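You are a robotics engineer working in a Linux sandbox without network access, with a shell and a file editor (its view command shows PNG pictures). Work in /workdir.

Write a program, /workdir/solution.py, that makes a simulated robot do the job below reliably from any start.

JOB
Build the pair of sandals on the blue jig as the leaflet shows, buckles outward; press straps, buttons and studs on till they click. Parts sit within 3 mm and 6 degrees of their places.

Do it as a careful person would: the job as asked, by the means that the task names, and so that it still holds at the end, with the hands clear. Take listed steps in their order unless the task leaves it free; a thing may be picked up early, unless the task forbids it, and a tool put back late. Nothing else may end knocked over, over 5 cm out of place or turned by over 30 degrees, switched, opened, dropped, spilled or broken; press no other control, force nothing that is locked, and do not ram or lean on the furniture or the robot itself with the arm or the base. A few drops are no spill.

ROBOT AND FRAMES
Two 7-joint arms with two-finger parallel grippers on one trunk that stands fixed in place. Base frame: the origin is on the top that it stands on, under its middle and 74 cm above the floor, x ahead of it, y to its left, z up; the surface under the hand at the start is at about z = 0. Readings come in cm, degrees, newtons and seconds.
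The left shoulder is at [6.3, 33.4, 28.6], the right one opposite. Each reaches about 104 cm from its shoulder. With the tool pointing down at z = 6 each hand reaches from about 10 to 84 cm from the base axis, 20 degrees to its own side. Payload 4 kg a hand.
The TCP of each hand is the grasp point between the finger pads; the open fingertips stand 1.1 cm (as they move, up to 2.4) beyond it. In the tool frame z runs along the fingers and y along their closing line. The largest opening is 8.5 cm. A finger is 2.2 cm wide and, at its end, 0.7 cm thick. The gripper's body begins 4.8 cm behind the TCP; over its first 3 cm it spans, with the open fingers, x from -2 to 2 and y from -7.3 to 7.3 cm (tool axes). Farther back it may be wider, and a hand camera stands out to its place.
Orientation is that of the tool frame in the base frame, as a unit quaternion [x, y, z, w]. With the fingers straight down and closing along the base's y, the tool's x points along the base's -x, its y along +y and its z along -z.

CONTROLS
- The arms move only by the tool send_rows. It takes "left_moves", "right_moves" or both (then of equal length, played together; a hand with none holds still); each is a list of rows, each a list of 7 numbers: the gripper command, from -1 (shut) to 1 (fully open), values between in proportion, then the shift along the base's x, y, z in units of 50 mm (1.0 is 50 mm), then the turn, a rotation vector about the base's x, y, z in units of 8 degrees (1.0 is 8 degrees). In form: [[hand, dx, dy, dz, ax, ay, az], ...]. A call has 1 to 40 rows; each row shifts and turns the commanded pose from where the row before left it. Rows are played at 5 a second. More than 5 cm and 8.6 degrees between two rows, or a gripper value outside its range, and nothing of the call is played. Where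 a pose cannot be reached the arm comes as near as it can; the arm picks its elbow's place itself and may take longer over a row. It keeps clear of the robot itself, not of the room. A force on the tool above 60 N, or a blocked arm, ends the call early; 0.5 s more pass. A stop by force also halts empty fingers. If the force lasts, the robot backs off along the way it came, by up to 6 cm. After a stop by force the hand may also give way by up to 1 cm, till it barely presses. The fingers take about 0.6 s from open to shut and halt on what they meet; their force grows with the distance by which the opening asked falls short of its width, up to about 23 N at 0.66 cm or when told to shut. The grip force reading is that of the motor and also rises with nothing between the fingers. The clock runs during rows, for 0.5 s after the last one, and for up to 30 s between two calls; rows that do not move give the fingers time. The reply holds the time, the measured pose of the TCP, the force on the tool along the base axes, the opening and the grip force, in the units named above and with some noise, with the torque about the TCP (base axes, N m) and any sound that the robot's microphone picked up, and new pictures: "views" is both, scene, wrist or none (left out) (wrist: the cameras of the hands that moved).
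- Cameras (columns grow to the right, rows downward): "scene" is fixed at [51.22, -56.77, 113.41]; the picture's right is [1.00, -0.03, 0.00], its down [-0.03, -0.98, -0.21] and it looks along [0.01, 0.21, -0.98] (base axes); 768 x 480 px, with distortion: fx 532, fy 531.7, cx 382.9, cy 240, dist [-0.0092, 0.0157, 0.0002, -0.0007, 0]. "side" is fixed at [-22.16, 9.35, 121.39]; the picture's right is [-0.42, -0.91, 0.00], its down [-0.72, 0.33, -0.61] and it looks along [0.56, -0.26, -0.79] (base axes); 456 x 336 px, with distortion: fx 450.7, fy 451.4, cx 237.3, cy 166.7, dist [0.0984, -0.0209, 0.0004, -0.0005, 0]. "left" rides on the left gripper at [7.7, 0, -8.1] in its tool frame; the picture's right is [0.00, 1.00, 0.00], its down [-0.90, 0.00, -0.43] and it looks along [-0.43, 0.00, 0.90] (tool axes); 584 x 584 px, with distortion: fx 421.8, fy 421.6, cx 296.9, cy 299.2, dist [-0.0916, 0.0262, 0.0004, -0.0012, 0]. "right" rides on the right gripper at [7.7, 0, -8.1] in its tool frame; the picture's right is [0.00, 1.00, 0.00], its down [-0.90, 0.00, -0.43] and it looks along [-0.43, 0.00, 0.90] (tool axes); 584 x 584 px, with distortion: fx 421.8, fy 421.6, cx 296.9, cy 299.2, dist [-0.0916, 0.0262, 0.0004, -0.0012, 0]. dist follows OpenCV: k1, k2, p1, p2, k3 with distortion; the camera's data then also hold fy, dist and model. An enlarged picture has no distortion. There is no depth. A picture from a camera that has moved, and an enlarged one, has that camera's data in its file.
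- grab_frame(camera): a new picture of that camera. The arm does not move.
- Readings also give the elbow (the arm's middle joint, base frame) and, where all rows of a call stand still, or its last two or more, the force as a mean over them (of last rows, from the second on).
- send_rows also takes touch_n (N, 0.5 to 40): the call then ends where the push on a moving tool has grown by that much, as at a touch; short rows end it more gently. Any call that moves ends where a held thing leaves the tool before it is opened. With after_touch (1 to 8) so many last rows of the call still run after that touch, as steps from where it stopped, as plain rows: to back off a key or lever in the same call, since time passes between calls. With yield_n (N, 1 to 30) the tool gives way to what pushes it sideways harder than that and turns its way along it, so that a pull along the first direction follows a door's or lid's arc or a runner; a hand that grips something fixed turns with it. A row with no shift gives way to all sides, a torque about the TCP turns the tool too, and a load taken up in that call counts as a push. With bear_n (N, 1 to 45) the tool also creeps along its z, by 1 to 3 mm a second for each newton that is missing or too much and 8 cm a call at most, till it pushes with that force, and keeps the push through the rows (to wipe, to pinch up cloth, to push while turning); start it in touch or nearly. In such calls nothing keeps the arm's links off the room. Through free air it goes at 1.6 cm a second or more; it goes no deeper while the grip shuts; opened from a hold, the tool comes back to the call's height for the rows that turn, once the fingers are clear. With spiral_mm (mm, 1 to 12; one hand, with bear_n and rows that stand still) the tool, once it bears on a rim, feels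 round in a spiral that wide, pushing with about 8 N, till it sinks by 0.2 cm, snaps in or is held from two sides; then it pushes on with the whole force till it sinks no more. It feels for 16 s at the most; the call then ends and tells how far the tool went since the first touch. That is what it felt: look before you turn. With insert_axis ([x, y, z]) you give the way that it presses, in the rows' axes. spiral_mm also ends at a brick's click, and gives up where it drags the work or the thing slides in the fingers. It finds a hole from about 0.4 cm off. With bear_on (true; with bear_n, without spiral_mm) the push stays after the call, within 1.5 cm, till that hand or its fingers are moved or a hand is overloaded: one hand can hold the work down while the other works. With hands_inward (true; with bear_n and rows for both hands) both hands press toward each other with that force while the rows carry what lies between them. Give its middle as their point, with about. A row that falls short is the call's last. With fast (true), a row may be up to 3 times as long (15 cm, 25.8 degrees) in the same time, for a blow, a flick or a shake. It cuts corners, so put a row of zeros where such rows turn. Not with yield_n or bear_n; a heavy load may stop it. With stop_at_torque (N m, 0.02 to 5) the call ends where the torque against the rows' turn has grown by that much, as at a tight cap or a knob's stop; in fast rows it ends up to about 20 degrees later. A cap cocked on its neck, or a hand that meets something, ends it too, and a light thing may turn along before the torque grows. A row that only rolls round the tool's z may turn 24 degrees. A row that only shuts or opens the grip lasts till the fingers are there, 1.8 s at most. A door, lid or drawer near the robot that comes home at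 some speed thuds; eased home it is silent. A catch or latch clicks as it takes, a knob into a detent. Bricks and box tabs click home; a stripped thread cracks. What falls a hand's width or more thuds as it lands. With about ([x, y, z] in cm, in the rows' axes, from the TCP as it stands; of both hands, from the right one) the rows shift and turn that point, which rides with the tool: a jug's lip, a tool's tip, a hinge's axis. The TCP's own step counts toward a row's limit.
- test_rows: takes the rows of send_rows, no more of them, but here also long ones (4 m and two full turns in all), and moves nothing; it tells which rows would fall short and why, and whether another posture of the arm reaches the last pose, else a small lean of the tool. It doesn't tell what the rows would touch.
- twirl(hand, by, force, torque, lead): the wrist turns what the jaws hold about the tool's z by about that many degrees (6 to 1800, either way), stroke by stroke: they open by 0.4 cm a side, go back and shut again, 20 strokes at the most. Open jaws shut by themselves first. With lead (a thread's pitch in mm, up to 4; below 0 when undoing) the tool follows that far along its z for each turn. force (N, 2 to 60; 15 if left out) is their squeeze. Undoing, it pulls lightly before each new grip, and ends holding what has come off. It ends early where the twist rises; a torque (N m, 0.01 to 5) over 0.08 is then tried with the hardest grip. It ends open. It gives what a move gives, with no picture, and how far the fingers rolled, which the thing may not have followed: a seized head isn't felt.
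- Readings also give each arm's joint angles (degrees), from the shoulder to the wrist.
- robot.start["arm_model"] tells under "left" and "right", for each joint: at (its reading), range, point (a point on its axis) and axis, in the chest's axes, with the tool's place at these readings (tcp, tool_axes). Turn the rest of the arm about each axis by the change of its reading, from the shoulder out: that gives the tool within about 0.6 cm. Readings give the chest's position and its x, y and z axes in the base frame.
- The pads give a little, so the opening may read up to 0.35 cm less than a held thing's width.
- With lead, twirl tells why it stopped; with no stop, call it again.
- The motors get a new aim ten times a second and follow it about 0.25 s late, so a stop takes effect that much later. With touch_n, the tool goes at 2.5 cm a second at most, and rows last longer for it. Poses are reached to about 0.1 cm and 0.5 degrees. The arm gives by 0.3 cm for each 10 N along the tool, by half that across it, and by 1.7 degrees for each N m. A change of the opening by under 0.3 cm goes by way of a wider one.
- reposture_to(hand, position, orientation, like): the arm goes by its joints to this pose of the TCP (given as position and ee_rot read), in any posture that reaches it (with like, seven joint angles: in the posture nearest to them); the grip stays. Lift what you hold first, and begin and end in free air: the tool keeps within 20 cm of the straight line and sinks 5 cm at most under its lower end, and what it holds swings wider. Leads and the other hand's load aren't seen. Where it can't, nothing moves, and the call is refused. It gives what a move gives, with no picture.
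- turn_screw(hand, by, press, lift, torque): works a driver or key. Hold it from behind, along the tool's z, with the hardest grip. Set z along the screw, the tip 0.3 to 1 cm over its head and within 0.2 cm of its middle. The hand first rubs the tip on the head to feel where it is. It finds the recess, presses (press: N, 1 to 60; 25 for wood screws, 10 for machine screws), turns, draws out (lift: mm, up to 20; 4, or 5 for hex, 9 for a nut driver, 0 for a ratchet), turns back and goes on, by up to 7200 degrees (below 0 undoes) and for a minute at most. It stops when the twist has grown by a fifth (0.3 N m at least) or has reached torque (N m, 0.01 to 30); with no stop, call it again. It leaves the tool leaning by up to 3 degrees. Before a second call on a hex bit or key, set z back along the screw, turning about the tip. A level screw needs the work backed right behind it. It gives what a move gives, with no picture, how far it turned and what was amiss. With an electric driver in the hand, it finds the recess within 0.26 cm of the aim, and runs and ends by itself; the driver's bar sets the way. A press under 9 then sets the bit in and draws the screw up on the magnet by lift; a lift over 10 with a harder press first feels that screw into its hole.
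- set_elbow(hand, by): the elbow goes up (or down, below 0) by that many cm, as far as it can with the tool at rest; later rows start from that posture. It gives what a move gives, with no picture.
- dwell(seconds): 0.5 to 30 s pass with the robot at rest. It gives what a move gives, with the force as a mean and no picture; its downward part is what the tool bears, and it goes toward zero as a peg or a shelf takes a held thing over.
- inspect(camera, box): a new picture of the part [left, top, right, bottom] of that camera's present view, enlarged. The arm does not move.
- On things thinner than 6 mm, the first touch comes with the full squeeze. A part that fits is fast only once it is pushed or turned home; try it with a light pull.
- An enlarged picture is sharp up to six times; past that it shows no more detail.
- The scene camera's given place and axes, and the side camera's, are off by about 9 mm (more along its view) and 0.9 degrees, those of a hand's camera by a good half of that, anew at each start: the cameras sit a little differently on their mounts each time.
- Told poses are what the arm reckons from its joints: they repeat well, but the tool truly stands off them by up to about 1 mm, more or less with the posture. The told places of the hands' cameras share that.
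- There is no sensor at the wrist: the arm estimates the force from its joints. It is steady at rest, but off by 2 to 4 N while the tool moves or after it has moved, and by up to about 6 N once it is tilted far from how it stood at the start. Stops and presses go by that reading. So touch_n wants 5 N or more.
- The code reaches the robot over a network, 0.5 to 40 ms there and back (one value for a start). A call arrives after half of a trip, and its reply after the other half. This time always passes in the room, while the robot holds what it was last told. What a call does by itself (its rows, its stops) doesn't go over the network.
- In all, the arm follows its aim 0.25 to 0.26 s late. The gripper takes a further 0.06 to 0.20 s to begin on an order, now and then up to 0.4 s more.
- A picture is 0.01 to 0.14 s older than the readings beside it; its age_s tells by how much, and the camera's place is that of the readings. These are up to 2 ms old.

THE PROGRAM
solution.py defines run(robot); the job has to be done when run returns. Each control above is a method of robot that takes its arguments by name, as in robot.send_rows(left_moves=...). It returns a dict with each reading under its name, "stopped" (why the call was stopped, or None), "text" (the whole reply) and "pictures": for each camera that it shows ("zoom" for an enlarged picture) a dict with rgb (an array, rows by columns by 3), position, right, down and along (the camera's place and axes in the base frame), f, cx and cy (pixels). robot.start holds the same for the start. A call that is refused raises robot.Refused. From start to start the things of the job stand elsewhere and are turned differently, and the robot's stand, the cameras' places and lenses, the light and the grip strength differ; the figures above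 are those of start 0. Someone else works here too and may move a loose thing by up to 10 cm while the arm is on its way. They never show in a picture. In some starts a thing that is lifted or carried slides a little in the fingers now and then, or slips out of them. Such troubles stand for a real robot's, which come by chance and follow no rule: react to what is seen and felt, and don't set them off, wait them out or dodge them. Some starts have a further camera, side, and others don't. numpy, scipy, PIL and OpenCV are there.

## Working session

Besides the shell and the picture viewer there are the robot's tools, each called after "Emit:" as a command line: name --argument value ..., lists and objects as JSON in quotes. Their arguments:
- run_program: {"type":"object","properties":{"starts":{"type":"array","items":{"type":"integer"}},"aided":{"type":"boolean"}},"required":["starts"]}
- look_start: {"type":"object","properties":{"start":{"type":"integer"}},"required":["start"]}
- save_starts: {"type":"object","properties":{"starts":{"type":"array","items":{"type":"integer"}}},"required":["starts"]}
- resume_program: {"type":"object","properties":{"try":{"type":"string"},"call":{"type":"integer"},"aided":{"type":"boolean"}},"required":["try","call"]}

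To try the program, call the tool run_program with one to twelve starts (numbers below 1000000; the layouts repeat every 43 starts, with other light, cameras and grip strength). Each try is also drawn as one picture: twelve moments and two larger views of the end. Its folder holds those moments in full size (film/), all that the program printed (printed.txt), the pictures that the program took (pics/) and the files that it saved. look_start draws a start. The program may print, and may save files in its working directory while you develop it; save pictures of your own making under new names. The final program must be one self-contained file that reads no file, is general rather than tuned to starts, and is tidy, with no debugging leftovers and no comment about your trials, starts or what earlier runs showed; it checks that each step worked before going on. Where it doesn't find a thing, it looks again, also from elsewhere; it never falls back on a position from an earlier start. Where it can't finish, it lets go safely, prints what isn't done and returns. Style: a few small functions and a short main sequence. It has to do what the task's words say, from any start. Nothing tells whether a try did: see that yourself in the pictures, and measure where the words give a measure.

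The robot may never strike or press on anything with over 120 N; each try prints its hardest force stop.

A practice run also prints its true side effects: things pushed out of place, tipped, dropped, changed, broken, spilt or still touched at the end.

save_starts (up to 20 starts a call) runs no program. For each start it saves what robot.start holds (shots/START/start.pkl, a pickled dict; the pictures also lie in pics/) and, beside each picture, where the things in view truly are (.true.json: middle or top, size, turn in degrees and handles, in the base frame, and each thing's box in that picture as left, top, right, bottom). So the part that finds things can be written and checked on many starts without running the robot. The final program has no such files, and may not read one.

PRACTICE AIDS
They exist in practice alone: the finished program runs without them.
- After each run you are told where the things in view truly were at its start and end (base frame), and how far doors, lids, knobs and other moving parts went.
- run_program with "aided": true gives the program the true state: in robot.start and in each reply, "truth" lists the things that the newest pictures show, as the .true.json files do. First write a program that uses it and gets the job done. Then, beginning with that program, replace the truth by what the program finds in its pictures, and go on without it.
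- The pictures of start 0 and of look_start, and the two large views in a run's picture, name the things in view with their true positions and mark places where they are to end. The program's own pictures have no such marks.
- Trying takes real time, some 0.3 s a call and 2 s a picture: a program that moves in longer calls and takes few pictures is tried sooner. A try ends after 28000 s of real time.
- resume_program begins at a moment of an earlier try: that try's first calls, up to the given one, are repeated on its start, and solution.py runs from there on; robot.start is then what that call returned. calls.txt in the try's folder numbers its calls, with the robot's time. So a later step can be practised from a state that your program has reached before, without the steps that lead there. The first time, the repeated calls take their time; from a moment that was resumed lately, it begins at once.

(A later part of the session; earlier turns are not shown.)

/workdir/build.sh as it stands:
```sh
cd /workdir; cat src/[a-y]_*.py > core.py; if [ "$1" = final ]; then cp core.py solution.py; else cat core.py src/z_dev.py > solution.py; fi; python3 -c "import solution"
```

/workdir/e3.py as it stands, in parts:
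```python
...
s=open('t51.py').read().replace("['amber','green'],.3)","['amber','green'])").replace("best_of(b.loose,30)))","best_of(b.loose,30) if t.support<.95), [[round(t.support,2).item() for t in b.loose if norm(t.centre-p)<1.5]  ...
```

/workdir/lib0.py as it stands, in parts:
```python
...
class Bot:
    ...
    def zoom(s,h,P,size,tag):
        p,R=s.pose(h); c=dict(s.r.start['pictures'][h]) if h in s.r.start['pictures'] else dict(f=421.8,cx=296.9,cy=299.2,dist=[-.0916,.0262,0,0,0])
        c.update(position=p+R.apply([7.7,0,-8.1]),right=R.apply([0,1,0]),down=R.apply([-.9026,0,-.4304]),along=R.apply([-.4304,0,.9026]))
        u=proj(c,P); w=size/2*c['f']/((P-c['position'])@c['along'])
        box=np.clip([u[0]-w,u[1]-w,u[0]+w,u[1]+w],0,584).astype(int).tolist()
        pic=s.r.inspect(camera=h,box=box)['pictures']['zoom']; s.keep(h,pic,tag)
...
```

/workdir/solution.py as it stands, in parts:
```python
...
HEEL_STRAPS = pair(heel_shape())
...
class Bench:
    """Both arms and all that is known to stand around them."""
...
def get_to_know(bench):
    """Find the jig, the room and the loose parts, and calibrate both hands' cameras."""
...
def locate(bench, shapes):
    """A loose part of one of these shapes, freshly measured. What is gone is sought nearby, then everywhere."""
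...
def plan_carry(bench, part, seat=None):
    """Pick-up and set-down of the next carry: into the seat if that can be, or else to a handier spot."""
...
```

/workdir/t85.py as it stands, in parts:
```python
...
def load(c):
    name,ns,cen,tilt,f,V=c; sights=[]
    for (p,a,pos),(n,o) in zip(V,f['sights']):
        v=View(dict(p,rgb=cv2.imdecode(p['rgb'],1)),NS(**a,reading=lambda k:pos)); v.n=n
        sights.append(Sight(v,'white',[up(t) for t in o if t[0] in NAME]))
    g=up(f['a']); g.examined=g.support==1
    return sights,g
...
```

```bash
cd /workdir && python3 - <<'E'
import cv2,glob,numpy as np
fs=sorted(glob.glob('runs/036_start34/pics/*zoom.png'))[-6:]
ims=[cv2.resize(cv2.imread(f),(420,420)) for f in fs]
cv2.imwrite('v/m.png',np.vstack([np.hstack(ims[:3]),np.hstack(ims[3:])]))
import json
for f in fs: 
    j=json.load(open(f.replace('.png','.json'))); print(f[-12:],np.round(j['position'],1),np.round(j['along'],2))
E
cat src/c_arm.py src/d_bench.py; cat t43.py
```

```text
419_zoom.png [ 21.7 -33.2  21.1] [-0.57 -0.34 -0.75]
422_zoom.png [ 18.7 -43.7  24.5] [-0.46  0.07 -0.88]
424_zoom.png [ 18.8 -43.7  24.5] [-0.46  0.07 -0.88]
427_zoom.png [ 21.8 -33.2  21.1] [-0.58 -0.34 -0.75]
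430_zoom.png [ 21.8 -33.2  21.1] [-0.58 -0.34 -0.75]
433_zoom.png [ 18.8 -43.6  24.5] [-0.46  0.07 -0.88]
# ---------------------------------------------------------------- the arms

UPPER_ARM, FOREARM, HAND = 42.08, 31.43, 30.95
JOINT_LOW = np.array([-105, -40, -180, 8, -165, -113, -168])
JOINT_HIGH = np.array([105, 115, 180, 142, 165, 113, 168])
REST = np.array([0, 0, 0, 62, 0, 110, 0])
STAGE = np.array([25, 40, 25, 60, 20, 40, 45])      # how far the joints go at a time with a load
WIDE_OPEN = 8.5


def fingertip(gap):
    """How far the fingertips stand beyond the TCP."""
    return np.sqrt(5.75 ** 2 - (gap / 2 - 0.55) ** 2) - 3.3


def finger_blocks(gap):
    """Pads, their backing and the knuckles, in the tool frame."""
    tip, inner = fingertip(gap), gap / 2
    one = [block((-1.1, inner, tip - 3.75), (1.1, inner + 0.7, tip)),
           block((-1.1, inner + 0.3, tip - 4.2), (1.1, inner + 1.4, tip - 0.65)),
           block((-1.9, inner + 0.3, -7.8), (1.9, inner + 3.1, tip - 4.2))]
    return one + [piece * [1, -1, 1] for piece in one]


@lru_cache(maxsize=None)
def hand_points(gap):
    """Points all over the hand, in the tool frame, and the room that each wants around it."""
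    body = [block((-2, -6.3, -9.5), (2, 6.3, -4.8)), block((-5.2, -3.8, -17), (4, 3.8, -8)),
            block((6.4, -2.2, -11.3), (9.8, 2.2, -8)), block((4, -4.5, -16.3), (7.8, 4.5, -13.5))]
    inner_links = block((-1.9, -gap / 2, -4), (1.9, gap / 2, fingertip(gap) - 5))
    rows = []
    for pieces, spacing, room in ((finger_blocks(gap) + [inner_links], 1.2, 0.3), (body, 2.5, 0.8)):
        for piece in pieces:
            ticks = [np.linspace(a, b, int((b - a) / spacing) + 2) for a, b in zip(piece.min(0), piece.max(0))]
            rows += [(*point, room) for point in product(*ticks)]
    return np.array(rows)


class Arm:
    """One arm with its gripper and camera."""

    def __init__(self, robot, name):
        self.robot, self.name, self.reply = robot, name, robot.start
        side = 1 if name == 'left' else -1
        self.signs = np.array([-side, 1, side, 1, side, 1, side])
        self.shoulder = np.array([6, 33 * side, 28.57])
        self.lens = robot.start['pictures'][name]
        self.mount, self.gains = CAMERA_MOUNT, None
        self.offsets = np.zeros(7)                          # how far the joints truly stand off their readings
        self.aim, self.opening = self.tool, WIDE_OPEN       # as last commanded
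        self.berth = -12 * side                             # the first joint's angle while it waits
        self.load = None                                    # the held part, in the tool frame
        self.clicks = 0                                     # joints heard to snap, less those heard to pop

    def reading(self, key):
        return np.array(self.reply[f'{self.name}_{key}'], float)

    @property
    def tool(self):
        turn = Rotation.from_quat(self.reading('ee_rot')).as_rotvec(degrees=True)
        return frame(self.reading('position'), turn) @ self.correction

    @property
    def correction(self):
        """The true tool pose in the frame of the told one."""
        return self.deviation(self.joints - self.offsets, self.offsets)

    @property
    def gap(self):
        return float(np.clip(self.reading('finger_gap'), 0, WIDE_OPEN))

    @property
    def joints(self):
        return self.reading('joint angles') * self.signs + self.offsets

    @property
    def parked(self):
        """The raised posture in which the arm waits."""
        return np.r_[self.berth, REST[1:6], np.clip(self.joints[6], -150, 150)]

    @property
    def empty(self):
        return self.gap < 0.15 or 'left the tool' in str(self.reply['stopped'])

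    def posture(self, tool):
        """The joint angles for a tool pose with the elbow up, or None where it is out of reach."""
        wrist = apply(tool, -HAND * Z) - self.shoulder
        bend = np.arccos(np.clip((wrist @ wrist - UPPER_ARM ** 2 - FOREARM ** 2) / (2 * UPPER_ARM * FOREARM), -1, 1))
        pitch = np.arccos(unit(wrist)[2]) - np.arctan2(FOREARM * np.sin(bend), UPPER_ARM + FOREARM * np.cos(bend))
        swing, pitch, bend = np.degrees([np.arctan2(wrist[1], wrist[0]), pitch, bend])
        rest = frame(turn=-(pitch + bend) * Y) @ frame(turn=-swing * Z) @ tool
        twist, nod, roll = np.degrees([np.arctan2(rest[1, 2], rest[0, 2]), np.arccos(np.clip(rest[2, 2], -1, 1)),
                                       np.arctan2(-rest[2, 1], rest[2, 0])])
        if abs(twist) > 110:
            twist, nod, roll = twist % 360 - 180, -nod, roll % 360 - 180
        joints = np.array([swing, pitch, 0, bend, twist, nod, roll])
        return joints if np.all((joints > JOINT_LOW) & (joints < JOINT_HIGH)) else None

    def skeleton(self, joints):
        """The tool pose at these joint angles, and balls (place, radius) that cover the links."""
        link, places = frame(self.shoulder), [self.shoulder * [1, 1, 0], self.shoulder]
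        for k, length in enumerate((UPPER_ARM, FOREARM, HAND / 2)):
            link = link @ frame(turn=joints[2 * k] * Z) @ frame(turn=joints[2 * k + 1] * Y) @ frame(length * Z)
            places.append(origin(link))
        balls = np.vstack([np.linspace(a, b, 8) for a, b in zip(places, places[1:])])
        return link @ frame(HAND / 2 * Z, (joints[6] + 180) * Z), np.c_[balls, np.repeat([5, 6.5, 6, 5], 8)]

    def deviation(self, joints, offsets):
        """How the tool moves, in its own frame, when the joints turn on by these offsets."""
        return inv(self.skeleton(joints)[0]) @ self.skeleton(joints + offsets)[0]

    def note(self, reply, order):
        """Take in the reply to a move to the ordered pose; True if the move ran to its end."""
        self.reply, heard = reply, str(reply.get('heard', ''))
        arrived = not reply['stopped'] and 'out of reach' not in reply['text']
        self.aim = order @ self.correction if arrived else self.tool
        self.clicks += heard.count('snap') - heard.count('pop')
        if self.load and self.empty:
            raise Setback(f'the {self.load.shape.name} slipped out of the fingers')
        return arrived

    def swing(self, joints, halvings=1):
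        """Go by the joints to this posture; True if nothing stopped it."""
        order, _ = self.skeleton(joints - self.offsets)
        try:
            reply = self.robot.reposture_to(
                hand=self.name, position=origin(order).tolist(), like=(joints * self.signs).tolist(),
                orientation=Rotation.from_matrix(order[:3, :3]).as_quat().tolist())
        except self.robot.Refused as refusal:
            if halvings == 0:
                raise Setback(f'the {self.name} arm finds no way') from refusal
            return all(self.swing(stop, halvings - 1) for stop in ((self.joints + joints) / 2, joints))
        return self.note(reply, order)

    def slide(self, *goals, pace=2.0, **options):
        """Go straight from one tool pose to the next, by at most pace cm a row; True if nothing stopped it."""
        steps, orders = [], np.array([self.aim, *goals]) @ inv(self.correction)
        for start, goal in zip(orders, orders[1:]):
            way = np.r_[origin(goal) - origin(start), turn_of(goal @ inv(start))]
            count = int(max(norm(way[:3]) / pace, norm(way[3:]) / 7)) + 1
            steps += [way / count / [5, 5, 5, 8, 8, 8]] * count
        rows = np.insert(steps + [np.zeros(6)], 0, 2 * self.opening / WIDE_OPEN - 1, axis=1).tolist()
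        return all(self.note(self.robot.send_rows(**{f'{self.name}_moves': rows[k:k + 40]}, **options), orders[-1])
                   for k in range(0, len(rows), 40))

    def glide(self, joints):
        """Like swing, but slowly; in short stages, as the elbow drifts sideways during rows."""
        way = np.linspace(self.joints, joints, 2 * int((abs(joints - self.joints) / STAGE).max()) + 3)
        for halfway, stop in zip(way[1::2], way[2::2]):
            self.slide(self.skeleton(halfway)[0], self.skeleton(stop)[0])
            if self.reply['stopped'] or not self.swing(stop):
                return False
        return True

    def lower(self, depth, touch):
        """Go slowly straight down, till the push has grown by touch newtons."""
        start = self.aim
        self.slide(raised(start, -depth), pace=0.15, touch_n=touch)
        if "row's line" in str(self.reply['stopped']):
            self.aim = raised(start, (self.tool - start)[2, 3])

    def press(self, done, limit):
        """Push down little by little till done() or the push reaches the limit, then ease off."""
        for _ in range(16):
            if done() or self.reading('contact_force')[2] > limit:
                break
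            self.lower(0.09, 20)
        self.ease_off()

    def ease_off(self):
        self.slide(raised(self.aim, (self.tool - self.aim)[2, 3]))

    def open_to(self, opening):
        self.opening = min(opening, WIDE_OPEN)
        self.slide(self.aim)

    def picture(self, point, width):
        """A view from the hand's camera of about this width around a point."""
        lens, side = self.lens, len(self.lens['rgb'])
        local = apply(inv(self.tool @ self.mount), point)
        ray = local[:2] / local[2]
        middle = [lens['cx'], lens['cy']] + lens['f'] * ray * (1 + lens['dist'][0] * min(ray @ ray, 1))
        size = int(np.clip(lens['f'] * width / local[2], side / 6, side))
        left, top = np.clip(middle - size / 2, 0, side - size).astype(int).tolist()
        reply = self.robot.inspect(camera=self.name, box=[left, top, left + size, top + size])
        view = View(reply['pictures']['zoom'], self)
        self.gains = view.gains
        return view


# ---------------------------------------------------------------- the workbench

POLE = [Thing(Shape('camera pole', 'black', [block(low, high)]), np.eye(4)) for low, high in (
    ((-4.3, -4.3, 0), (4.3, 4.3, 5)), ((-3, -3, 0), (3, 3, 10)),
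    ((-11, -2.7, 9), (7.2, 2.7, 12)), ((-3, -2, 12), (2, 2, 100)))]
DICE = np.random.default_rng(0)
CARRY_HEIGHT = 10.5
TIGHTEST = -0.35        # the least room that will do; the balls' radii hold a margin


def room_around(balls, things):
    """How far the balls (place, radius) stay from the boxes round the things; below 0 where they cut in."""
    room = np.inf
    for thing in things if len(balls) else ():
        local = thing.pose[:3, :3].T @ (balls[:, :3] - origin(thing.pose)).T
        low, high = thing.shape.boxes.transpose(1, 2, 0)[..., None]
        beyond = np.maximum(low - local[:, None], local[:, None] - high)
        gaps = norm(np.maximum(beyond, 0), axis=0) + np.minimum(beyond.max(0), 0)
        room = min(room, (gaps - balls[:, 3]).min())
    return room


def balls_of(thing):
    return np.insert(thing.corners[::len(thing.shape.corners) // 80 + 1], 3, 0.3, axis=1)


def strain(joints):
    """A cost that grows near the joints' limits, with the elbow drawn back and with the wrist straight."""
    spare = np.minimum(joints - JOINT_LOW, JOINT_HIGH - joints)
    return 3 * (np.maximum(12 - spare, 0).sum() + max(-joints[1], 0) + max(15 - abs(joints[5]), 0))


def detours(start, goal):
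    """Lists of postures from start to goal: direct, with the arm drawn up more and more, and then at random."""
    def drawn(joints, share, scatter=0):
        toward = (REST - joints) * [0, 1, 1, 1, 1, 1, 0] + DICE.normal(size=7) * scatter * [2, 1, 0, 1, 2, 1, 3]
        return np.clip(joints + share * toward, JOINT_LOW, JOINT_HIGH)

    def partway(joints, toward):
        return joints + np.clip(DICE.uniform(-0.5, 1.2, 7), 0, 1) * (toward - joints)

    yield [goal]
    for share in 0.1, 0.25, 0.5, 1:
        yield [drawn((start + goal) / 2, share), goal]
        yield [drawn(start, share), drawn(goal, share), goal]
    for first, second in DICE.uniform(0.1, 1, (80, 2)):
        yield [partway(start, goal), goal]
        yield [partway(start, REST), partway(goal, REST), goal]
        yield [drawn(start, first, 20), drawn(goal, second, 20), goal]
        yield [drawn(start, first / 2, 30), drawn(start, 1), drawn(goal, 1), drawn(goal, second / 2, 30), goal]


class Bench:
    """Both arms and all that is known to stand around them."""

    def __init__(self, robot):
        self.robot = robot
        self.arms = [Arm(robot, 'left'), Arm(robot, 'right')]
        self.jig, self.fixtures, self.loose, self.mounted = None, list(POLE), [], []
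        self.clutter = np.zeros((0, 3))     # points where the table is not bare
        self.cloth = np.zeros((0, 3))       # those of them that the cloth covers
        self.unmounted = list(PARTS)
        self.bumps = []                     # where the tool was when an arm met something
        self.balked = []                    # pick-ups that failed
        self.stalls = 0                     # tries in a row that did not get a part off its spot
        self.upset = set()                  # shapes of which a part may have turned over
        self.tightest = TIGHTEST            # less for a part that cannot be got at otherwise

    @property
    def clicks(self):
        return sum(arm.clicks for arm in self.arms)

    def things(self, *without):
        return [thing for thing in self.loose + self.mounted if thing not in without]

    def guises(self, *shapes):
        """These shapes, and what else they may look like after a fall."""
        return [*dict.fromkeys(shapes), *(OVERTURNED[sole] for sole in SOLES if sole in self.upset.intersection(shapes))]

    def shapes(self, colour):
        """What a loose part of this colour can be."""
        return [shape for shape in self.guises(*self.unmounted) if shape.colour == colour]

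    def sight(self, view, thing, *extra):
        """What the view shows of one thing among the others."""
        others = [t for t in self.things(thing) if t in self.mounted or t.examined or t.credible]
        return Sight(view, thing.shape.colour, POLE[:3] + others + list(extra))

    def veil(self, point, eye):
        """A cost for looking at a point across the cloth."""
        return 25 * (norm((self.cloth - point - 6 * unit(eye - point))[:, :2], axis=1) < 5).sum()

    def under_cloth(self, part):
        return part.shape.size.max() < 4 and np.any(norm(self.cloth - part.centre, axis=1) < 3)

    def stray(self, points):
        """How far points lie beyond the jig's surroundings, toward the table's edges."""
        return np.maximum(norm((points - self.jig.centre)[..., :2], axis=-1) - 28, 0)

    def other(self, arm):
        return self.arms[arm is self.arms[0]]

    def choose_berth(self, arm):
        """Let an arm wait turned aside if the jig lies before it, as far as the walls allow."""
        before_it = abs(self.jig.centre[1] - arm.shoulder[1]) < 18
        for outward in range(50 if before_it else -12, -60, -10):
            arm.berth = outward * np.sign(arm.shoulder[1])
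            if room_around(arm.skeleton(arm.parked)[1][16:], self.fixtures) > 6:
                break

    def clearance(self, arm, joints, gap=WIDE_OPEN, load=None, ignore=()):
        """The least room that the arm, with a load in its tool frame, has to spare in a posture."""
        tool, links = arm.skeleton(joints)
        hand = hand_points(round(gap, 1))
        hand = np.c_[apply(tool, hand[:, :3]), hand[:, 3]]
        if load:
            hand = np.vstack([hand, balls_of(Thing(load.shape, tool @ load.pose))])
        balls = np.vstack([hand, links[12:]])
        near = [t for t in self.things(*ignore) if norm(origin(t.pose - tool)) < 18 + t.shape.size.max() * 0.7]
        idle_tool, idle = self.other(arm).skeleton(self.other(arm).parked)
        idle = np.vstack([idle, np.r_[apply(idle_tool, -8 * Z), 11.5]])
        return min(room_around(balls, self.fixtures), room_around(balls[balls[:, 2] < 12] + [0, 0, 0.3, 0], near),
                   (cdist(balls[:, :3], idle[:, :3]) - idle[:, 3] - balls[:, 3:]).min(),
                   cdist(hand[:, :3], links[:12, :3]).min() - 5.8, balls[balls[:, 3] > 0.5, 2].min() - 0.8,
                   *(-0.3 for bump in self.bumps if norm(origin(tool) - bump) < 10))

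    def route(self, arm, goal):
        """Postures that lead to the goal past the things in the way, and without dipping toward the table."""
        def room_at(joints):
            return min(self.clearance(arm, joints, arm.gap, arm.load), arm.skeleton(joints)[0][2, 3] - floor)

        floor = min(arm.tool[2, 3], arm.skeleton(goal)[0][2, 3], 11) - 3
        enough = 0.9 * min(1.5, room_at(arm.joints), room_at(goal)) - 0.1
        best_room, best = min(enough, 0) - 0.2, None
        for stops in detours(arm.joints, goal):
            way = [np.linspace(a, b, int(abs((b - a) / STAGE).max() * 4) + 5) for a, b in zip([arm.joints] + stops, stops)]
            rooms = list(takewhile(lambda room: room > best_room, map(room_at, DICE.permutation(np.vstack(way)))))
            if len(rooms) == sum(map(len, way)):
                best_room, best = min(rooms), stops
            if best_room > enough:
                break
        if best is None:
            raise Setback(f'the {arm.name} arm has no free way')
        return best

    def follow_route(self, arm, goal):
        """Go to a posture, gently with a load. From anything unseen, back off and keep away."""
        for stop in self.route(arm, goal):
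            start = arm.joints
            if not (arm.glide if arm.load else arm.swing)(stop):
                self.bumps.append(origin(arm.tool))
                arm.swing(start)
                raise Setback(f'the {arm.name} arm met something')

    def travel(self, arm, joints):
        """Take the arm through free air to a posture, with the other arm out of the way."""
        self.park(self.other(arm))
        self.follow_route(arm, joints)

    def park(self, arm):
        if abs(arm.joints - arm.parked).max() > 8:
            self.follow_route(arm, arm.parked)

    def effort(self, arm, joints):
        """The cost of going to a posture from where the arms are."""
        idle = self.other(arm)
        return abs(joints - arm.joints).max() + abs(idle.joints - idle.parked).max() + strain(joints)

    def look(self, point, width, distance, dislike, arms=None):
        """Go and look at a point. dislike rates an aim: a pose at the camera with z toward the point."""
        options = []
        for lean, bearing, roll in product((5, 20, 35, 50), range(0, 360, 30), range(0, 360, 30)):
            aim = frame(point, lean * heading(bearing)) @ frame(distance * Z, 180 * heading(roll / 2))
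            for arm in arms or self.arms:
                joints = arm.posture(aim @ frame(turn=17 * Y) @ frame(-origin(arm.mount)))
                if joints is not None:
                    options.append((dislike(aim) + self.effort(arm, joints), arm, joints, origin(aim)))
        columns = np.vstack([arm.skeleton(REST)[1][:12, :3] for arm in self.arms])
        for _, arm, joints, eye in sorted(options, key=lambda option: option[0])[:300]:
            ray = np.linspace(point, eye, 20)[2 if width < 40 else 14:]
            in_view = room_around(np.insert(ray, 3, 1.5, axis=1), self.fixtures) > 0 and cdist(ray, columns).min() > 6.5
            if in_view and self.clearance(arm, joints) > 2.5:
                with suppress(Setback):
                    self.travel(arm, joints)
                    return arm.picture(point, width)
        raise Setback('there is no place to look from')


from sn import *
from why import why,parts_of
CASES=(('016_28',[2.56,-44.48,2]),('016_24',[92.63,-35.08,2]),('016_23',[18.96,-40.77,2]),('016_28',[0.75,24.3,2]),('016_9',[-4.57,25.5,2]),('016_24',[59.8,32,1]),('016_9',[15.26,-10.16,1]),('016_2',[103.6,-37.4,1]),('016_14',[32.89,28.91,1]),('016_20',[40.48,-19.5,1]))
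def case(name,pt):
    SN=pickle.load(open('runs/'+name.replace('_','_start')+'/snap.pkl','rb'))
    k=min(range(len(SN)),key=lambda i:norm(SN[i]['loose'][SN[i]['part']][1][:2,3]-pt[:2]))
    b,part,seat=restore(name,k)
    for a in b.arms: b.choose_berth(a)
    return b,part,seat
if __name__=='__main__':
  for c in CASES[:5]:
    b,part,seat=case(*c); why(b,part); print([ps(inv(b.jig.pose)@f.pose) for f in b.fixtures[4:6]])
  st=b.robot.start; print([j for j in st['arm_model']['left']['range']])
```

View /workdir/v/m.png

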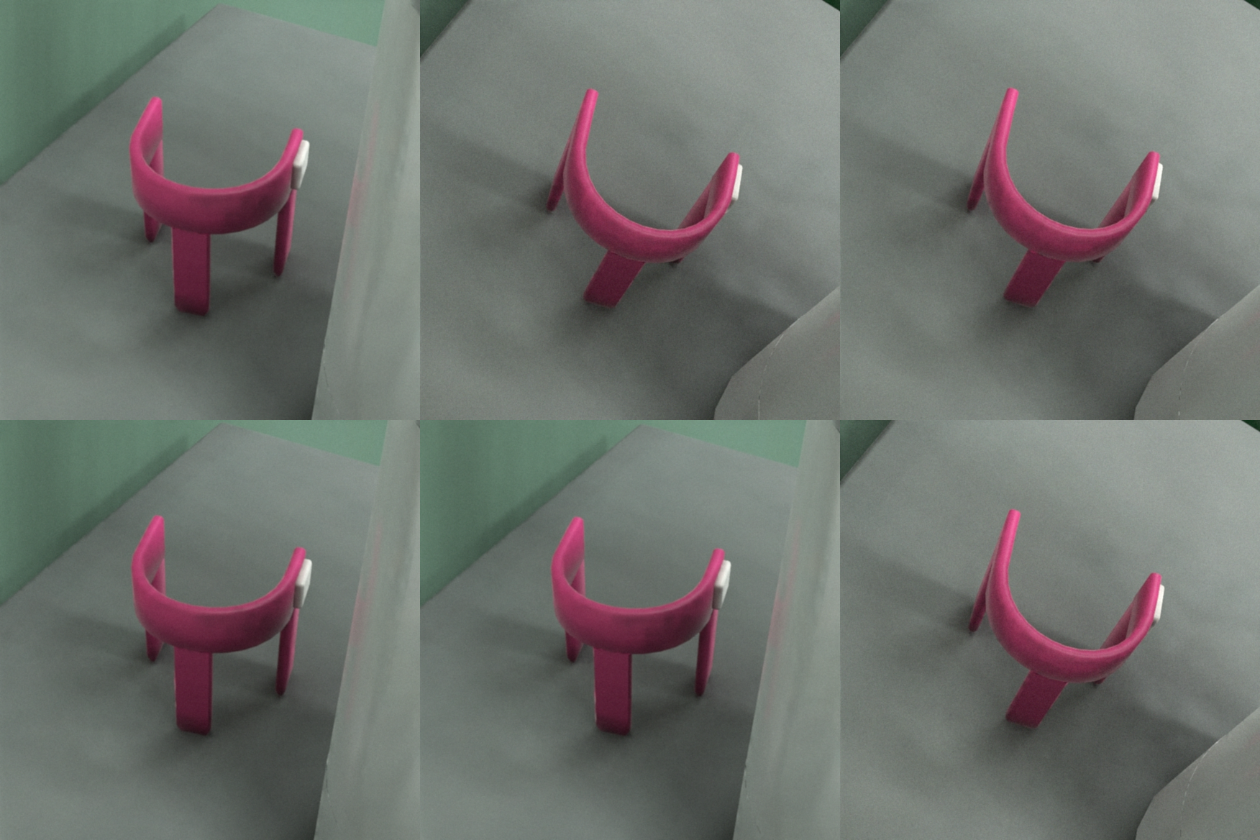

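```bash
cd /workdir && cat src/g_work.py; cat src/z_dev.py | head -140
```

```text
# ---------------------------------------------------------------- handling the parts

DITHER = 0.11 * np.array([[0, 0], [0, 0], [-1, 0], [1, 0], [0, 1], [0, -1], [-2, 0], [2, 0], [0, 2], [0, -2]])


def level_axes(tool):
    """Axes with z up and y along the closing line."""
    return frame(turn=np.degrees(np.arctan2(-tool[0, 1], tool[1, 1])) * Z)


def check_load(bench, arm):
    """See how the part sits in the fingers, in case it has slid; returns the view."""
    held = Thing(arm.load.shape, arm.tool @ arm.load.pose)
    view = arm.picture(held.centre - 1.5 * Z, norm(held.shape.size) + 6)
    held.pose = view.tool @ arm.load.pose
    sight, axes, large = bench.sight(view, held), level_axes(view.tool), held.shape.size.max() > 4
    seen = fit(held, [sight], (0.3, 0.1, 0.15 * (slant(view.pose) > 45), 0, 0, 2), 0.3, axes)
    if arm.load.examined or lean(held.pose) > 10:
        held.support = sight.support(held) + 0.08
        slid = [fit(held, [sight], (0.4, 0.1, *large * np.array([0.1, 1, 1]) * ease, 1.5), 0.3 * ease, axes)
                for ease in (1, 3)]
        seen = best_of([held, seen, slid[0], replace(slid[1], support=slid[1].support - 0.08)], 1)[0]
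    arm.load = Thing(held.shape, inv(view.tool) @ seen.pose, seen.support, examined=True)
    return view


def withdraw(reach):
    reach.arm.slide(raised(reach.arm.aim, reach.lift), reach.high)


def let_go(reach):
    arm = reach.arm
    arm.load = None
    arm.open_to(max(arm.gap, reach.grip.width) + PLAY)
    withdraw(reach)
    arm.open_to(WIDE_OPEN)


def close_in(bench, part, reach):
    """Look once more from just above the part and shut the fingers on it. Returns the aim and if the part showed."""
    arm, start = reach.arm, raised(reach.low, reach.lift)
    arm.opening, shift = reach.opening, frame(reach.run_up)
    rise = part.corners[:, 2].max() + 0.7 - lowest_tip(start, arm.opening)
    above = start + np.clip(rise / (reach.high - start)[2, 3], 0, 1) * (reach.high - start)
    arm.slide(shift @ reach.high, shift @ above, touch_n=10)
    view = arm.picture(part.centre, norm(part.shape.size) + 2)
    seen = fit(part, [bench.sight(view, part)], (0.3, 0.3, 0.15, 0, 0, 20) if slant(view.pose) > 45 else ON_TABLE, 0.4)
    shows = seen.support > 0.55 * part.support
    if not (shows or bench.under_cloth(part)):
        let_go(reach)
        raise Setback(f'the {part.shape.name} is no longer where it was')
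    low = (seen if shows else part).pose @ inv(part.pose) @ reach.low
    if arm.slide(shift @ raised(low, reach.lift), shift @ low, low, pace=0.4, touch_n=10):
        if reach.grounded:
            arm.lower(0.3, 5)
            arm.ease_off()
        arm.open_to(0)
    return low, shows


def pick_up(bench, part, reach):
    """Grip a part, make sure that it is held as planned, and lift it."""
    arm = reach.arm
    bench.balked.append(reach)
    bench.travel(arm, reach.joints)
    low, shows = close_in(bench, part, reach)
    bench.loose.remove(part)
    if abs(arm.gap - reach.grip.width + 0.1) < 0.45 and not arm.empty:
        arm.load = Thing(part.shape, frame(origin(inv(arm.tool) @ low) * [1, 0, 1]) @ inv(reach.hold), part.support)
        if shows:
            check_load(bench, arm)
    leeway = 0.19 if part.shape in ARCHES and lean(part.pose) < 1 else 0.6      # a buckle on the other leg exceeds it
    if not arm.load or arm.load.support < 0.35 * part.support or abs((arm.load.pose @ reach.hold)[1, 3]) > leeway:
        bench.loose.append(part)
        let_go(reach)
        raise Setback(f'the fingers missed the {part.shape.name}')
    bench.balked.pop()
    bench.stalls = 0
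    withdraw(reach)


def lay_down(bench, reach):
    """Leave the held part on the table."""
    arm, part = reach.arm, Thing(reach.seat.shape, reach.seat.pose, 1.0, examined=True)
    bench.travel(arm, reach.joints)
    check_load(bench, arm)
    if not arm.slide(raised(part.pose @ inv(arm.load.pose), reach.lift), touch_n=10):
        bench.clutter = np.vstack([bench.clutter, part.centre])
        withdraw(reach)
        raise Setback(f'there is no room to lay the {part.shape.name} down')
    arm.lower(reach.lift + 0.6, 6)
    let_go(reach)
    bench.loose.append(part)


def aim_at(bench, arm, seat):
    """Measure the held part and what it goes on, both in one picture."""
    view = check_load(bench, arm)
    base, held = seat.base.thing, Thing(seat.shape, view.tool @ arm.load.pose)
    seen = fit(base, [bench.sight(view, base, held)], (0.3, 0.3, 0 if base.shape in ARCHES else 0.1, 0, 0, 1), 0.45)
    return (seen if seen.support > 0.4 else base).pose @ seat.offset


def insert(arm, seat, home):
    """Lower the held part into its seat, and press it home if it went in. True if it clicked or is all the way down."""
    clicks = arm.clicks

    def height():
        return (arm.tool - home)[2, 3]

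    def seated():
        return arm.clicks > clicks if seat.shape in CLICKING else height() < 0.15

    arm.slide(raised(home, seat.entry + 0.35), pace=0.4, touch_n=10)
    arm.lower(seat.entry + 0.4, 7)
    if not seated() and height() < seat.entry - 0.22:
        arm.press(seated, 16 if seat.shape in CLICKING else 10)
    return seated() or height() < 0.28


def lies_home(bench, arm, part):
    """Whether a part that was just let go of is seen to lie fully down in its seat."""
    views = [arm.picture(part.centre, norm(part.shape.size) + 4)]
    views.append(close_view(bench, part, *views))
    seen = fit_both(part, [bench.sight(view, part) for view in views], (0.3, 0.3, 0.3, 3, 3, 10), 0.5)
    return seen.support > 0.25 and (seen.support < 0.5 or (seen.corners - part.corners)[:, 2].max() < 0.38)


def mount(bench, reach):
    """Put the held part into its seat, aiming afresh and a little aside after each miss."""
    arm, seat = reach.arm, reach.seat
    spin = inv(seat.pose) @ reach.low @ inv(reach.hold)
    axes = level_axes(reach.low)[:3, :2]
    hover = frame(axes @ [0, 1.6 * (seat.shape in FOOTBEDS)] + (seat.entry + 0.8) * Z)
    bench.travel(arm, reach.joints)
    check_load(bench, arm)
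    part = Thing(seat.shape, seat.pose @ spin, 1.0, examined=True)
    for dither in DITHER:
        if arm.load.support < 0.35 or not arm.slide(hover @ part.pose @ inv(arm.load.pose), touch_n=10):
            break
        pose = aim_at(bench, arm, seat) @ spin
        part.pose = raised(pose, (part.pose - pose)[2, 3])
        home, clicks = frame(axes @ dither) @ pose @ inv(arm.load.pose), arm.clicks
        if insert(arm, seat, home):
            let_go(reach)
            bench.loose.append(part)
            if not (arm.clicks > clicks or lies_home(bench, arm, part)):
                raise Setback(f'the {seat.shape.name} does not lie as it should')
            seat.thing = part
            bench.mounted.append(bench.loose.pop())
            bench.unmounted.remove(part.shape)
            return
        arm.slide(raised(home, seat.entry + 0.5), pace=0.5)
    withdraw(reach)
    raise Setback(f'the {seat.shape.name} does not go in as it is held')


def free_hand(bench, pick, seat):
    """After a setback, lay aside what the hand still holds, or note where it fell."""
    arm = pick.arm
    for _ in range(3):
        if arm.load and not arm.empty:
            grasp = replace(pick, hold=inv(arm.load.pose), joints=arm.joints)
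            with suppress(Setback):
                if put := best_stop(bench, arm.load, [grasp], seat)[2]:
                    lay_down(bench, put)
    if arm.load:
        part, arm.load, start = arm.load, None, arm.aim
        if not arm.empty:
            arm.lower(start[2, 3], 7)
        part.pose = arm.tool @ part.pose
        bench.loose.append(Thing(part.shape, raised(part.pose, -underside(part)), 1.0, examined=True))
        arm.open_to(WIDE_OPEN)
        arm.slide(start)


def drag(bench, part, start, end):
    """Draw a part over the table with the shut fingers."""
    arm = start.arm
    bench.balked.append(start)
    bench.travel(arm, start.joints)
    arm.open_to(0)
    if landed := arm.slide(raised(start.low, start.lift), start.low, pace=0.5, touch_n=10):
        arm.slide(end.low, pace=0.5, touch_n=15)
        part.pose = frame(0.8 * origin(arm.aim - start.low)) @ part.pose
    withdraw(end if landed else start)
    arm.open_to(WIDE_OPEN)


def carry(bench, part, seat):
    """Mount a part, or make that easier: bring it to a handier spot, clear its neighbour away, or drag it out."""
    bench.stalls += 1
    if bench.stalls % 4 == 0 and (stroke := plan_drag(bench, part)):
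        drag(bench, part, *stroke)
        return
    pick, put = plan_carry(bench, part, seat)
    if pick is None and len(bench.loose) > 1:
        others = [thing for thing in bench.loose if thing is not part]
        neighbour = min(others, key=lambda thing: room_around(balls_of(part), [thing]))
        if room_around(balls_of(part), [neighbour]) < 5 and (neighbour := examine(bench, neighbour)):
            part, seat, (pick, put) = neighbour, None, plan_carry(bench, neighbour)
    bench.tightest = TIGHTEST if pick else max(bench.tightest - 0.3, -0.95)
    if pick is None:
        raise Setback(f'neither hand can get at the {part.shape.name}')
    try:
        pick_up(bench, part, pick)
        (mount if put.seat is seat else lay_down)(bench, put)
    except Setback:
        bench.upset.add(part.shape)
        free_hand(bench, pick, seat)
        raise


def press_again(bench, part):
    """Take hold of a mounted part and press it, in case it is the one that was heard to pop."""
    reaches = pick_ups(bench, part, [grip for grip in part.shape.grips if grip.mounts], bench.mounted)
    if reach := min(islice(reaches, 12), key=lambda reach: reach.cost, default=None):
        clicks = bench.clicks
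        bench.travel(reach.arm, reach.joints)
        close_in(bench, part, reach)
        reach.arm.press(lambda: bench.clicks > clicks, 8)
        let_go(reach)


def make_fast(bench):
    """See to it that as many joints have clicked as there are straps, buttons and studs in place."""
    parts = [part for part in bench.mounted if part.shape in CLICKING]
    for part in 2 * sorted(parts, key=lambda part: norm(part.centre - bench.mounted[-1].centre)):
        if bench.clicks < len(parts):
            with suppress(Setback):
                press_again(bench, part)
    return bench.clicks >= len(parts)


# ---------------------------------------------------------------- the job

def seats_of(jig, side):
    """The seats of the left (0) or right (1) sandal, in the leaflet's order."""
    def at(x, y, z):
        return frame((x if side else -x, y, z))

    sole = Seat(SOLES[side], Seat(JIG, None, jig.pose, thing=jig), at(6.15, 0.33, 1.0), 1.1)
    middle = Seat(MIDDLE_STRAPS[side], sole, at(0.042, -0.685, 0.6), 1.1, 1.1)
    toe = Seat(TOE_STRAPS[side], sole, at(0.008, 4.106, 0.6), 1.1, 1.1)
    return [sole,
            Seat(CUSHION, sole, at(*POCKET[:2], 1.1), 0.6, 0.6),
            Seat(FOOTBEDS[side], sole, at(0, 0, 1.7), 0.6),
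            Seat(HEEL_STRAPS[side], sole, at(-0.022, -5.082, 0.6), 1.1, 1.1),
            middle, toe,
            Seat(LARGE_FLOWER, toe, at(0, 0, 4.53), 1.67),
            Seat(SMALL_FLOWER, toe, at(0, 0, 5.03), 1.17),
            Seat(BUTTONS[side], toe, at(0, 0, 5.56), 0.64),
            Seat(STUDS[side], middle, at(0, 0, 6.04), 0.66)]


def do_step(bench, seats):
    """Fill the like seats of both sandals, beginning afresh after each setback."""
    for _ in range(30):
        part = locate(bench, bench.guises(*(seat.shape for seat in seats if seat.thing is None)))
        vacant = [seat for seat in seats if seat.thing is None and part.shape in bench.guises(seat.shape)]
        try:
            carry(bench, part, min(vacant, key=lambda seat: norm(origin(seat.pose) - part.centre)))
        except Setback as setback:
            print(f'Setback: {setback}.')
        if all(seat.thing for seat in seats):
            return
    raise Setback('a step failed again and again')


def run(robot):
    bench, steps = Bench(robot), []
    try:
        get_to_know(bench)
        steps = list(zip(seats_of(bench.jig, 0), seats_of(bench.jig, 1)))
        for seats in steps:
            do_step(bench, seats)
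            fast = make_fast(bench)
        print('Both sandals are built.' if fast else 'Not done: a joint came apart and did not click again.')
    except Setback as setback:
        missing = ', '.join(seat.shape.name for seat in sum(steps, ()) if seat.thing is None)
        print(f'Not done, since {setback}. Still to be mounted: {missing or "all parts"}.')
    for arm in bench.arms:
        with suppress(Setback):
            bench.park(arm)
# ---- dev
import pickle, time, traceback, re
np.set_printoptions(precision=2, suppress=True, linewidth=200)
LOG=[]; T0=time.time(); NPIC=[0]
def ps(T):
    return '%s %s'%(origin(T).round(2),Rotation.from_matrix(T[:3,:3]).as_euler('ZYX',degrees=True)[::-1].round(1))
class Rec:
    def __init__(s,robot):
        s.r=robot; s.start=robot.start; s.Refused=robot.Refused; s.t=0; s.n=0
    def __getattr__(s,name):
        def call(**kw):
            s.n+=1
            if time.time()-T0>LIMIT: raise TimeoutError
            try: r=getattr(s.r,name)(**kw)
            except s.Refused as e:
                LOG.append((name,kw,str(e))); print('  REFUSED',name,str(e)[:150],np.round(kw.get('like',0))); raise
            q={k:v for k,v in r.items() if k!='pictures'}
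            q['pictures']={c:dict(p,rgb=cv2.imencode('.jpg',p['rgb'],[1,97,cv2.IMWRITE_JPEG_SAMPLING_FACTOR,cv2.IMWRITE_JPEG_SAMPLING_FACTOR_444])[1]) for c,p in (r.get('pictures') or {}).items()}
            LOG.append((name,kw,q)); s.t=r.get('time',s.t)
            if name=='inspect': NPIC[0]+=1
            elif name in('send_rows','reposture_to'):
                h=kw.get('hand') or ('left' if 'left_moves' in kw else 'right')
                extra=[l for l in r['text'].split('\n') if l and not l.startswith(('left_','right_','time','chest','truth','left joints','right joints','head pan','stops so far'))]
                print('   #%d t%.0f %s %s p%s F%s gap %.2f'%(s.n,s.t,name[:4],h[0],np.array(r[h+'_position']),np.array(r[h+'_contact_force']).round(0),r[h+'_finger_gap']),np.round(r[h+'_joint angles']).astype(int) if name[0]=='r' else '',re.sub(r'stopped in row \d+ .\w+ hand.: the force on the tool changed.*got','TOUCH',' '.join(extra))[:200])
            return r
        return call
VIEWS=[]; FITS=[]
def pk(t): return (t.shape.name,t.pose.copy(),float(t.support))
_vi=View.__init__
def _v(s,picture,arm=None):
    _vi(s,picture,arm); s.n=len(LOG)
    if arm: VIEWS.append(dict(n=s.n,arm=arm.name,gap=arm.gap,gains=s.gains,corr=arm.correction))
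View.__init__=_v
_si=Sight.__init__
def _s(s,view,colour,others=(),*a,**k): _si(s,view,colour,others,*a,**k); s.others=[pk(t) for t in others if t not in POLE]
Sight.__init__=_s
_fit=fit
def fit(thing,sights,slack,reach,axes=np.eye(4)):
    out=_fit(thing,sights,slack,reach,axes); who=__import__('sys')._getframe(1).f_code.co_name
    if who not in('<listcomp>','<genexpr>','recognise','recognise_fallen','fit_both','check_load','standing_flowers'):
        FITS.append(dict(who=who,a=pk(thing),b=pk(out),sights=[(s.view.n,s.others) for s in sights],slack=slack,reach=reach,axes=axes,n=sights[-1].view.n))
        print('  fit #%d %s %s %s %.2f'%(sights[-1].view.n,who,thing.shape.name,ps(inv(thing.pose)@out.pose),out.support))
    return out
_recognise=recognise
def recognise(sight,*a,**k):
    who=__import__('sys')._getframe(1).f_code.co_name
    for t in _recognise(sight,*a,**k):
        FITS.append(dict(who='recognise',a=pk(t),b=pk(t),sights=[(sight.view.n,sight.others)],n=sight.view.n))
        yield t
SNAP=[]
def snap(tag,**k):
    b=BENCH; SNAP.append(dict(tag=tag,n=len(LOG),fix=[t.pose for t in b.fixtures[4:]],loose=[pk(t)+(t.examined,) for t in b.loose],mounted=[pk(t) for t in b.mounted],clutter=b.clutter,cloth=b.cloth,balked=[],replies=[{k:v for k,v in a.reply.items() if k!='pictures'} for a in b.arms],**k))
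def logfit(who,a,b,sights):
    FITS.extend(dict(who=who,a=pk(a),b=pk(b),sights=[(s.view.n,s.others) for s in sights[:i+1]],n=sights[i].view.n) for i in range(len(sights)))
_mo=make_out
def make_out(bench,sights,guess):
    c=time.process_time(); t=_mo(bench,sights,guess); logfit('make_out',guess,t,sights)
    print('  see #%d #%d %s (%.2f) -> %s %s %.2f cpu %.1f'%(sights[0].view.n,sights[1].view.n,guess.shape.name,guess.support,t.shape.name,ps(t.pose),t.support,time.process_time()-c)); return t
_su=shows_underside
def shows_underside(bench,t):
    u=_su(bench,t); T=[x['tilt'] for x in LOG[-1][2].get('truth') or [] if 'tilt' in x and norm(np.array(x.get('centre',[0,0,99]))-t.centre)<1]
    print('  FLIP #%d'%len(LOG),t.shape.name,u,T,'WRONG' if T and (T[0]>90)!=u else ''); return u
_fb=fit_both
def fit_both(thing,sights,*a):
    t=_fb(thing,sights,*a)
    if __import__('sys')._getframe(1).f_code.co_name=='lies_home':
        logfit('lies_home',thing,t,sights); print('  HOME #%d %s %s dz %.2f sup %.2f'%(sights[1].view.n,t.shape.name,ps(inv(thing.pose)@t.pose),(t.corners-thing.corners)[:,2].max(),t.support))
    return t
_cl=check_load
def check_load(bench,arm):
    a=arm.load; v=_cl(bench,arm); A,B=(replace(t,pose=v.tool@t.pose) for t in (a,arm.load)); ax=level_axes(v.tool)[:3,:3]
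    FITS.append(dict(who='check_load',a=pk(A),b=pk(B),sights=[(v.n,[pk(t) for t in bench.things()])],n=v.n))
    print('  load #%d %s %s %.2f'%(v.n,(B.centre-A.centre)@ax,(turn_of(B.pose@inv(A.pose))@ax).round(1),B.support)); return v
_pc=plan_carry
def plan_carry(bench,part,seat=None):
    snap('plan',part=bench.loose.index(part),seat=seat and seat.pose); c=time.process_time(); pick,put=_pc(bench,part,seat)
    if pick is None:
        print('NOPLAN',part.shape.name,ps(part.pose)); NOPLAN.append(1)
        if len(NOPLAN)>6: NOPLAN.clear(); raise KeyError
        return pick,put
    print('PLAN',part.shape.name,ps(part.pose),round(part.support,2),pick.arm.name,'tilt',round(slant(pick.low)),'cost',round(pick.cost),round(put.cost),'home' if put.seat is seat else 'RELAY '+ps(put.seat.pose),'cpu %.1f'%(time.process_time()-c)); return pick,put
_dr=drag
def drag(bench,part,a,b): print('! DRAG',part.shape.name,a.arm.name,ps(a.low),origin(b.low-a.low)); _dr(bench,part,a,b)
_in=insert
def insert(arm,seat,home):
    n=len(LOG); ok=_in(arm,seat,home); T=[l[2] for l in LOG[n:]]; h=arm.name
    print('  INS',seat.shape.name,'OK' if ok else 'MISS','#%d'%n,(np.array(T[0][h+'_position'])-origin(home))@level_axes(home)[:3,:2],' '.join('%.2f/%.0f%s'%(r[h+'_position'][2]-home[2,3],r[h+'_contact_force'][2],'<%s>'%r['heard'] if r.get('heard') else '') for r in T[1:])); return ok
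_pa=press_again
def press_again(bench,part): print('! PRESS AGAIN',part.shape.name); _pa(bench,part)
NOPLAN=[]; LIMIT=3300; SEEN=[]; DROP=0.0; SEED=1
_pu=pick_up
PEND=[]
def drop(arm,rng):
    print('! DROP',arm.load.shape.name); load=arm.load; arm.load=None; a=arm.aim
    t=frame(origin(a),rng.uniform(0,20)*heading(rng.uniform(0,360)))@frame(-origin(a))@a
    if (q:=arm.posture(t)) is not None and BENCH.clearance(arm,q)>2.5: arm.slide(t)
    arm.open_to(arm.gap+1.5); arm.load=load; arm.open_to(0)
def pick_up(bench,part,reach):
    PEND.clear(); _pu(bench,part,reach); arm=reach.arm; key=(part.shape.name,len(bench.mounted))
    if 'truth' in bench.robot.start and key not in SEEN:
        SEEN.append(key); rng=np.random.default_rng([len(SEEN),int(abs(bench.jig.centre[1])*100),SEED])
        if rng.random()<DROP*(0.6 if part.shape.rims is not None else 1):
            f=rng.uniform(-.3,1.1)
            if f<0: drop(arm,rng)
            PEND.append((min(f,1),rng))
_gl=Arm.glide
def _g(arm,joints):
    if PEND and arm.load:
        f,rng=PEND.pop(); _gl(arm,arm.joints+f*(joints-arm.joints)); drop(arm,rng)
    return _gl(arm,joints)
Arm.glide=_g
_ds=do_step
def do_step(bench,seats):
    seats=[s for s in seats if s.base.thing]
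    try: seats and _ds(bench,seats)
    except (Setback,KeyError) as e: print('Not done (dev):',[s.shape.name for s in seats if not s.thing],e)
_bi=Bench.__init__
def _b(s,robot):
    global BENCH; _bi(s,robot); BENCH=s
Bench.__init__=_b
_run=run
def run(robot):
    rec=Rec(robot); import sys; out=sys.stdout
    if type(robot).__name__!='Replay': sys.stdout=open('log.txt','w',buffering=1)
    try: _run(rec)
    except Exception: traceback.print_exc(file=__import__('sys').stdout)
    finally:
        if type(robot).__name__!='Replay':
            pickle.dump((robot.start,LOG),open('log.pkl','wb'))
        pickle.dump(SNAP,open('snap.pkl','wb'))
        pickle.dump((VIEWS,FITS,{a.name:a.mount for a in BENCH.arms}),open('fits.pkl','wb'))
        if type(robot).__name__!='Replay':
            sys.stdout=out; print(''.join([l for l in open('log.txt') if l.startswith(('Not','Trace','Setb','Both')) and 'slipped' not in l][-4:]),end='')
        print('END sim %.0f real %.0f cpu %.0f pics %d'%(rec.t,time.time()-T0,time.process_time(),NPIC[0]))
_rc=reconcile
def reconcile(arm,*a):
    c,p=_rc(arm,*a); print('CAL',arm.name,'%.2f'%c,ps(p),ps(inv(CAMERA_MOUNT)@arm.mount),arm.offsets); return c,p
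```

Emit:
save_starts --starts '[34]'

```text
shots/34: start.pkl, pics/000_scene.true.json, pics/000_right.true.json, pics/000_left.true.json, pics/000_side.true.json
```

```bash
cd /workdir && cat why.py sn.py | head -70; cat > exp_34.py <<'E'
def _run(robot):
    bench=Bench(robot); get_to_know(bench)
    part=locate(bench,[HEEL_STRAPS[1]])
    plan_carry(bench,part,None)
E
sh build.sh && cat exp_34.py >> solution.py; python3 -c "
import json
for c in ('scene','side'):
  for t in json.load(open('shots/34/pics/000_%s.true.json'%c)):
    if 'strap' in str(t)[:60]: print(c,str(t)[:200])
" | head -20
```

```text
from mc import *
def parts_of(b,arm,q,gap=WIDE_OPEN,load=None,ignore=()):
    tool,links=arm.skeleton(q); hand=hand_points(round(gap,1)); hand=np.c_[apply(tool,hand[:,:3]),hand[:,3]]
    if load: hand=np.vstack([hand,balls_of(Thing(load.shape,tool@load.pose))])
    balls=np.vstack([hand,links[12:]]); o=b.other(arm); it,idle=o.skeleton(o.parked); idle=np.vstack([idle,np.r_[apply(it,-8*Z),11.5]])
    r=[(room_around(hand,[t]),'h-'+t.shape.name) for t in b.fixtures]+[(room_around(links[12:],[t]),'l-'+t.shape.name) for t in b.fixtures]+[(room_around(balls+[0,0,.3,0],[t]),t.shape.name) for t in b.things(*ignore)]
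    r+=[((cdist(balls[:,:3],idle[:,:3])-idle[:,3]-balls[:,3:]).min(),'idle'),(cdist(hand[:,:3],links[:12,:3]).min()-5.8,'self'),(balls[balls[:,3]>.5,2].min()-.8,'table')]
    return '%.1f %s'%min(r)
def why(b,part):
    print(part.shape.name,ps(part.pose)); out=[]
    for arm in b.arms:
      for grip in part.shape.grips:
        for hold in holds(part,grip):
            low=part.pose@hold; q=arm.posture(low)
            if q is not None: out.append('%s g%d t%d %s%s'%(arm.name[0],grip.angle,slant(low)+.5,parts_of(b,arm,q,grip.width+PLAY,ignore=[part]),' OK' if reach_for(b,arm,part,grip,hold,1.8,[part]) else ''))
    out.sort(key=lambda s:-float(s.split()[3])); print('  ',len(out),'; '.join(out[:8]))
_r=Bench.route
def route(b,arm,goal):
    try: return _r(b,arm,goal)
    except Setback:
        print('ROUTE',arm.name,arm.joints.round(),parts_of(b,arm,arm.joints,arm.gap,arm.load),goal.round(),parts_of(b,arm,goal,arm.gap,arm.load),[a.berth for a in b.arms]); print('   ',[parts_of(b,arm,q,arm.gap,arm.load) for q in np.linspace(arm.joints,goal,8)]); raise
if "R" in sys.argv: Bench.route=route; sys.argv.remove("R")
_l=Bench.look
def look(b,point,width,distance,dislike,arms=None):
    try: return _l(b,point,width,distance,dislike,arms)
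    except Setback: print('LOOK',point,width,distance,[a.name for a in arms or []]); raise
Bench.look=look
if __name__=='__main__':
    for a in sys.argv[1:]:
        if ':' in a: k,n=a.split(':'); why(*play(int(k),n)[:2])
        else: play(int(a))
from rp import *
def restore(name,k=-1,n=None):
    d='runs/'+name.replace('_','_start'); SN=pickle.load(open(d+'/snap.pkl','rb')); s=SN[k] if n is None else [x for x in SN if x['n']>=n][0]
    class R: Refused=KeyError; start=pickle.load(open(d+'/log.pkl','rb'))[0]
    b=Bench(R); b.fixtures+=[Thing(sh,p) for sh,p in zip((WALL,WALL,LEAFLET),s['fix'])]
    b.loose=[replace(up(t),examined=t[3]) for t in s['loose']]; b.mounted=[up(t) for t in s['mounted']]; b.jig=b.mounted[0]; b.clutter=s['clutter']; b.balked=s['balked']; b.cloth=s.get('cloth',b.cloth)
    for a,r in zip(b.arms,s['replies']): a.reply=r
    part=b.loose[s['part']]; seats=seats_of(b.jig,0)+seats_of(b.jig,1)
    for st in seats:
        if st.base.thing: st.thing=next((t for t in b.mounted if t.shape is st.shape and norm(origin(t.pose-st.pose))<1.5),None)
    seat=min((x for x in seats if x.shape is part.shape and x.base.thing),key=lambda x:norm(origin(x.pose-s['seat'])))
    return b,part,seat
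```

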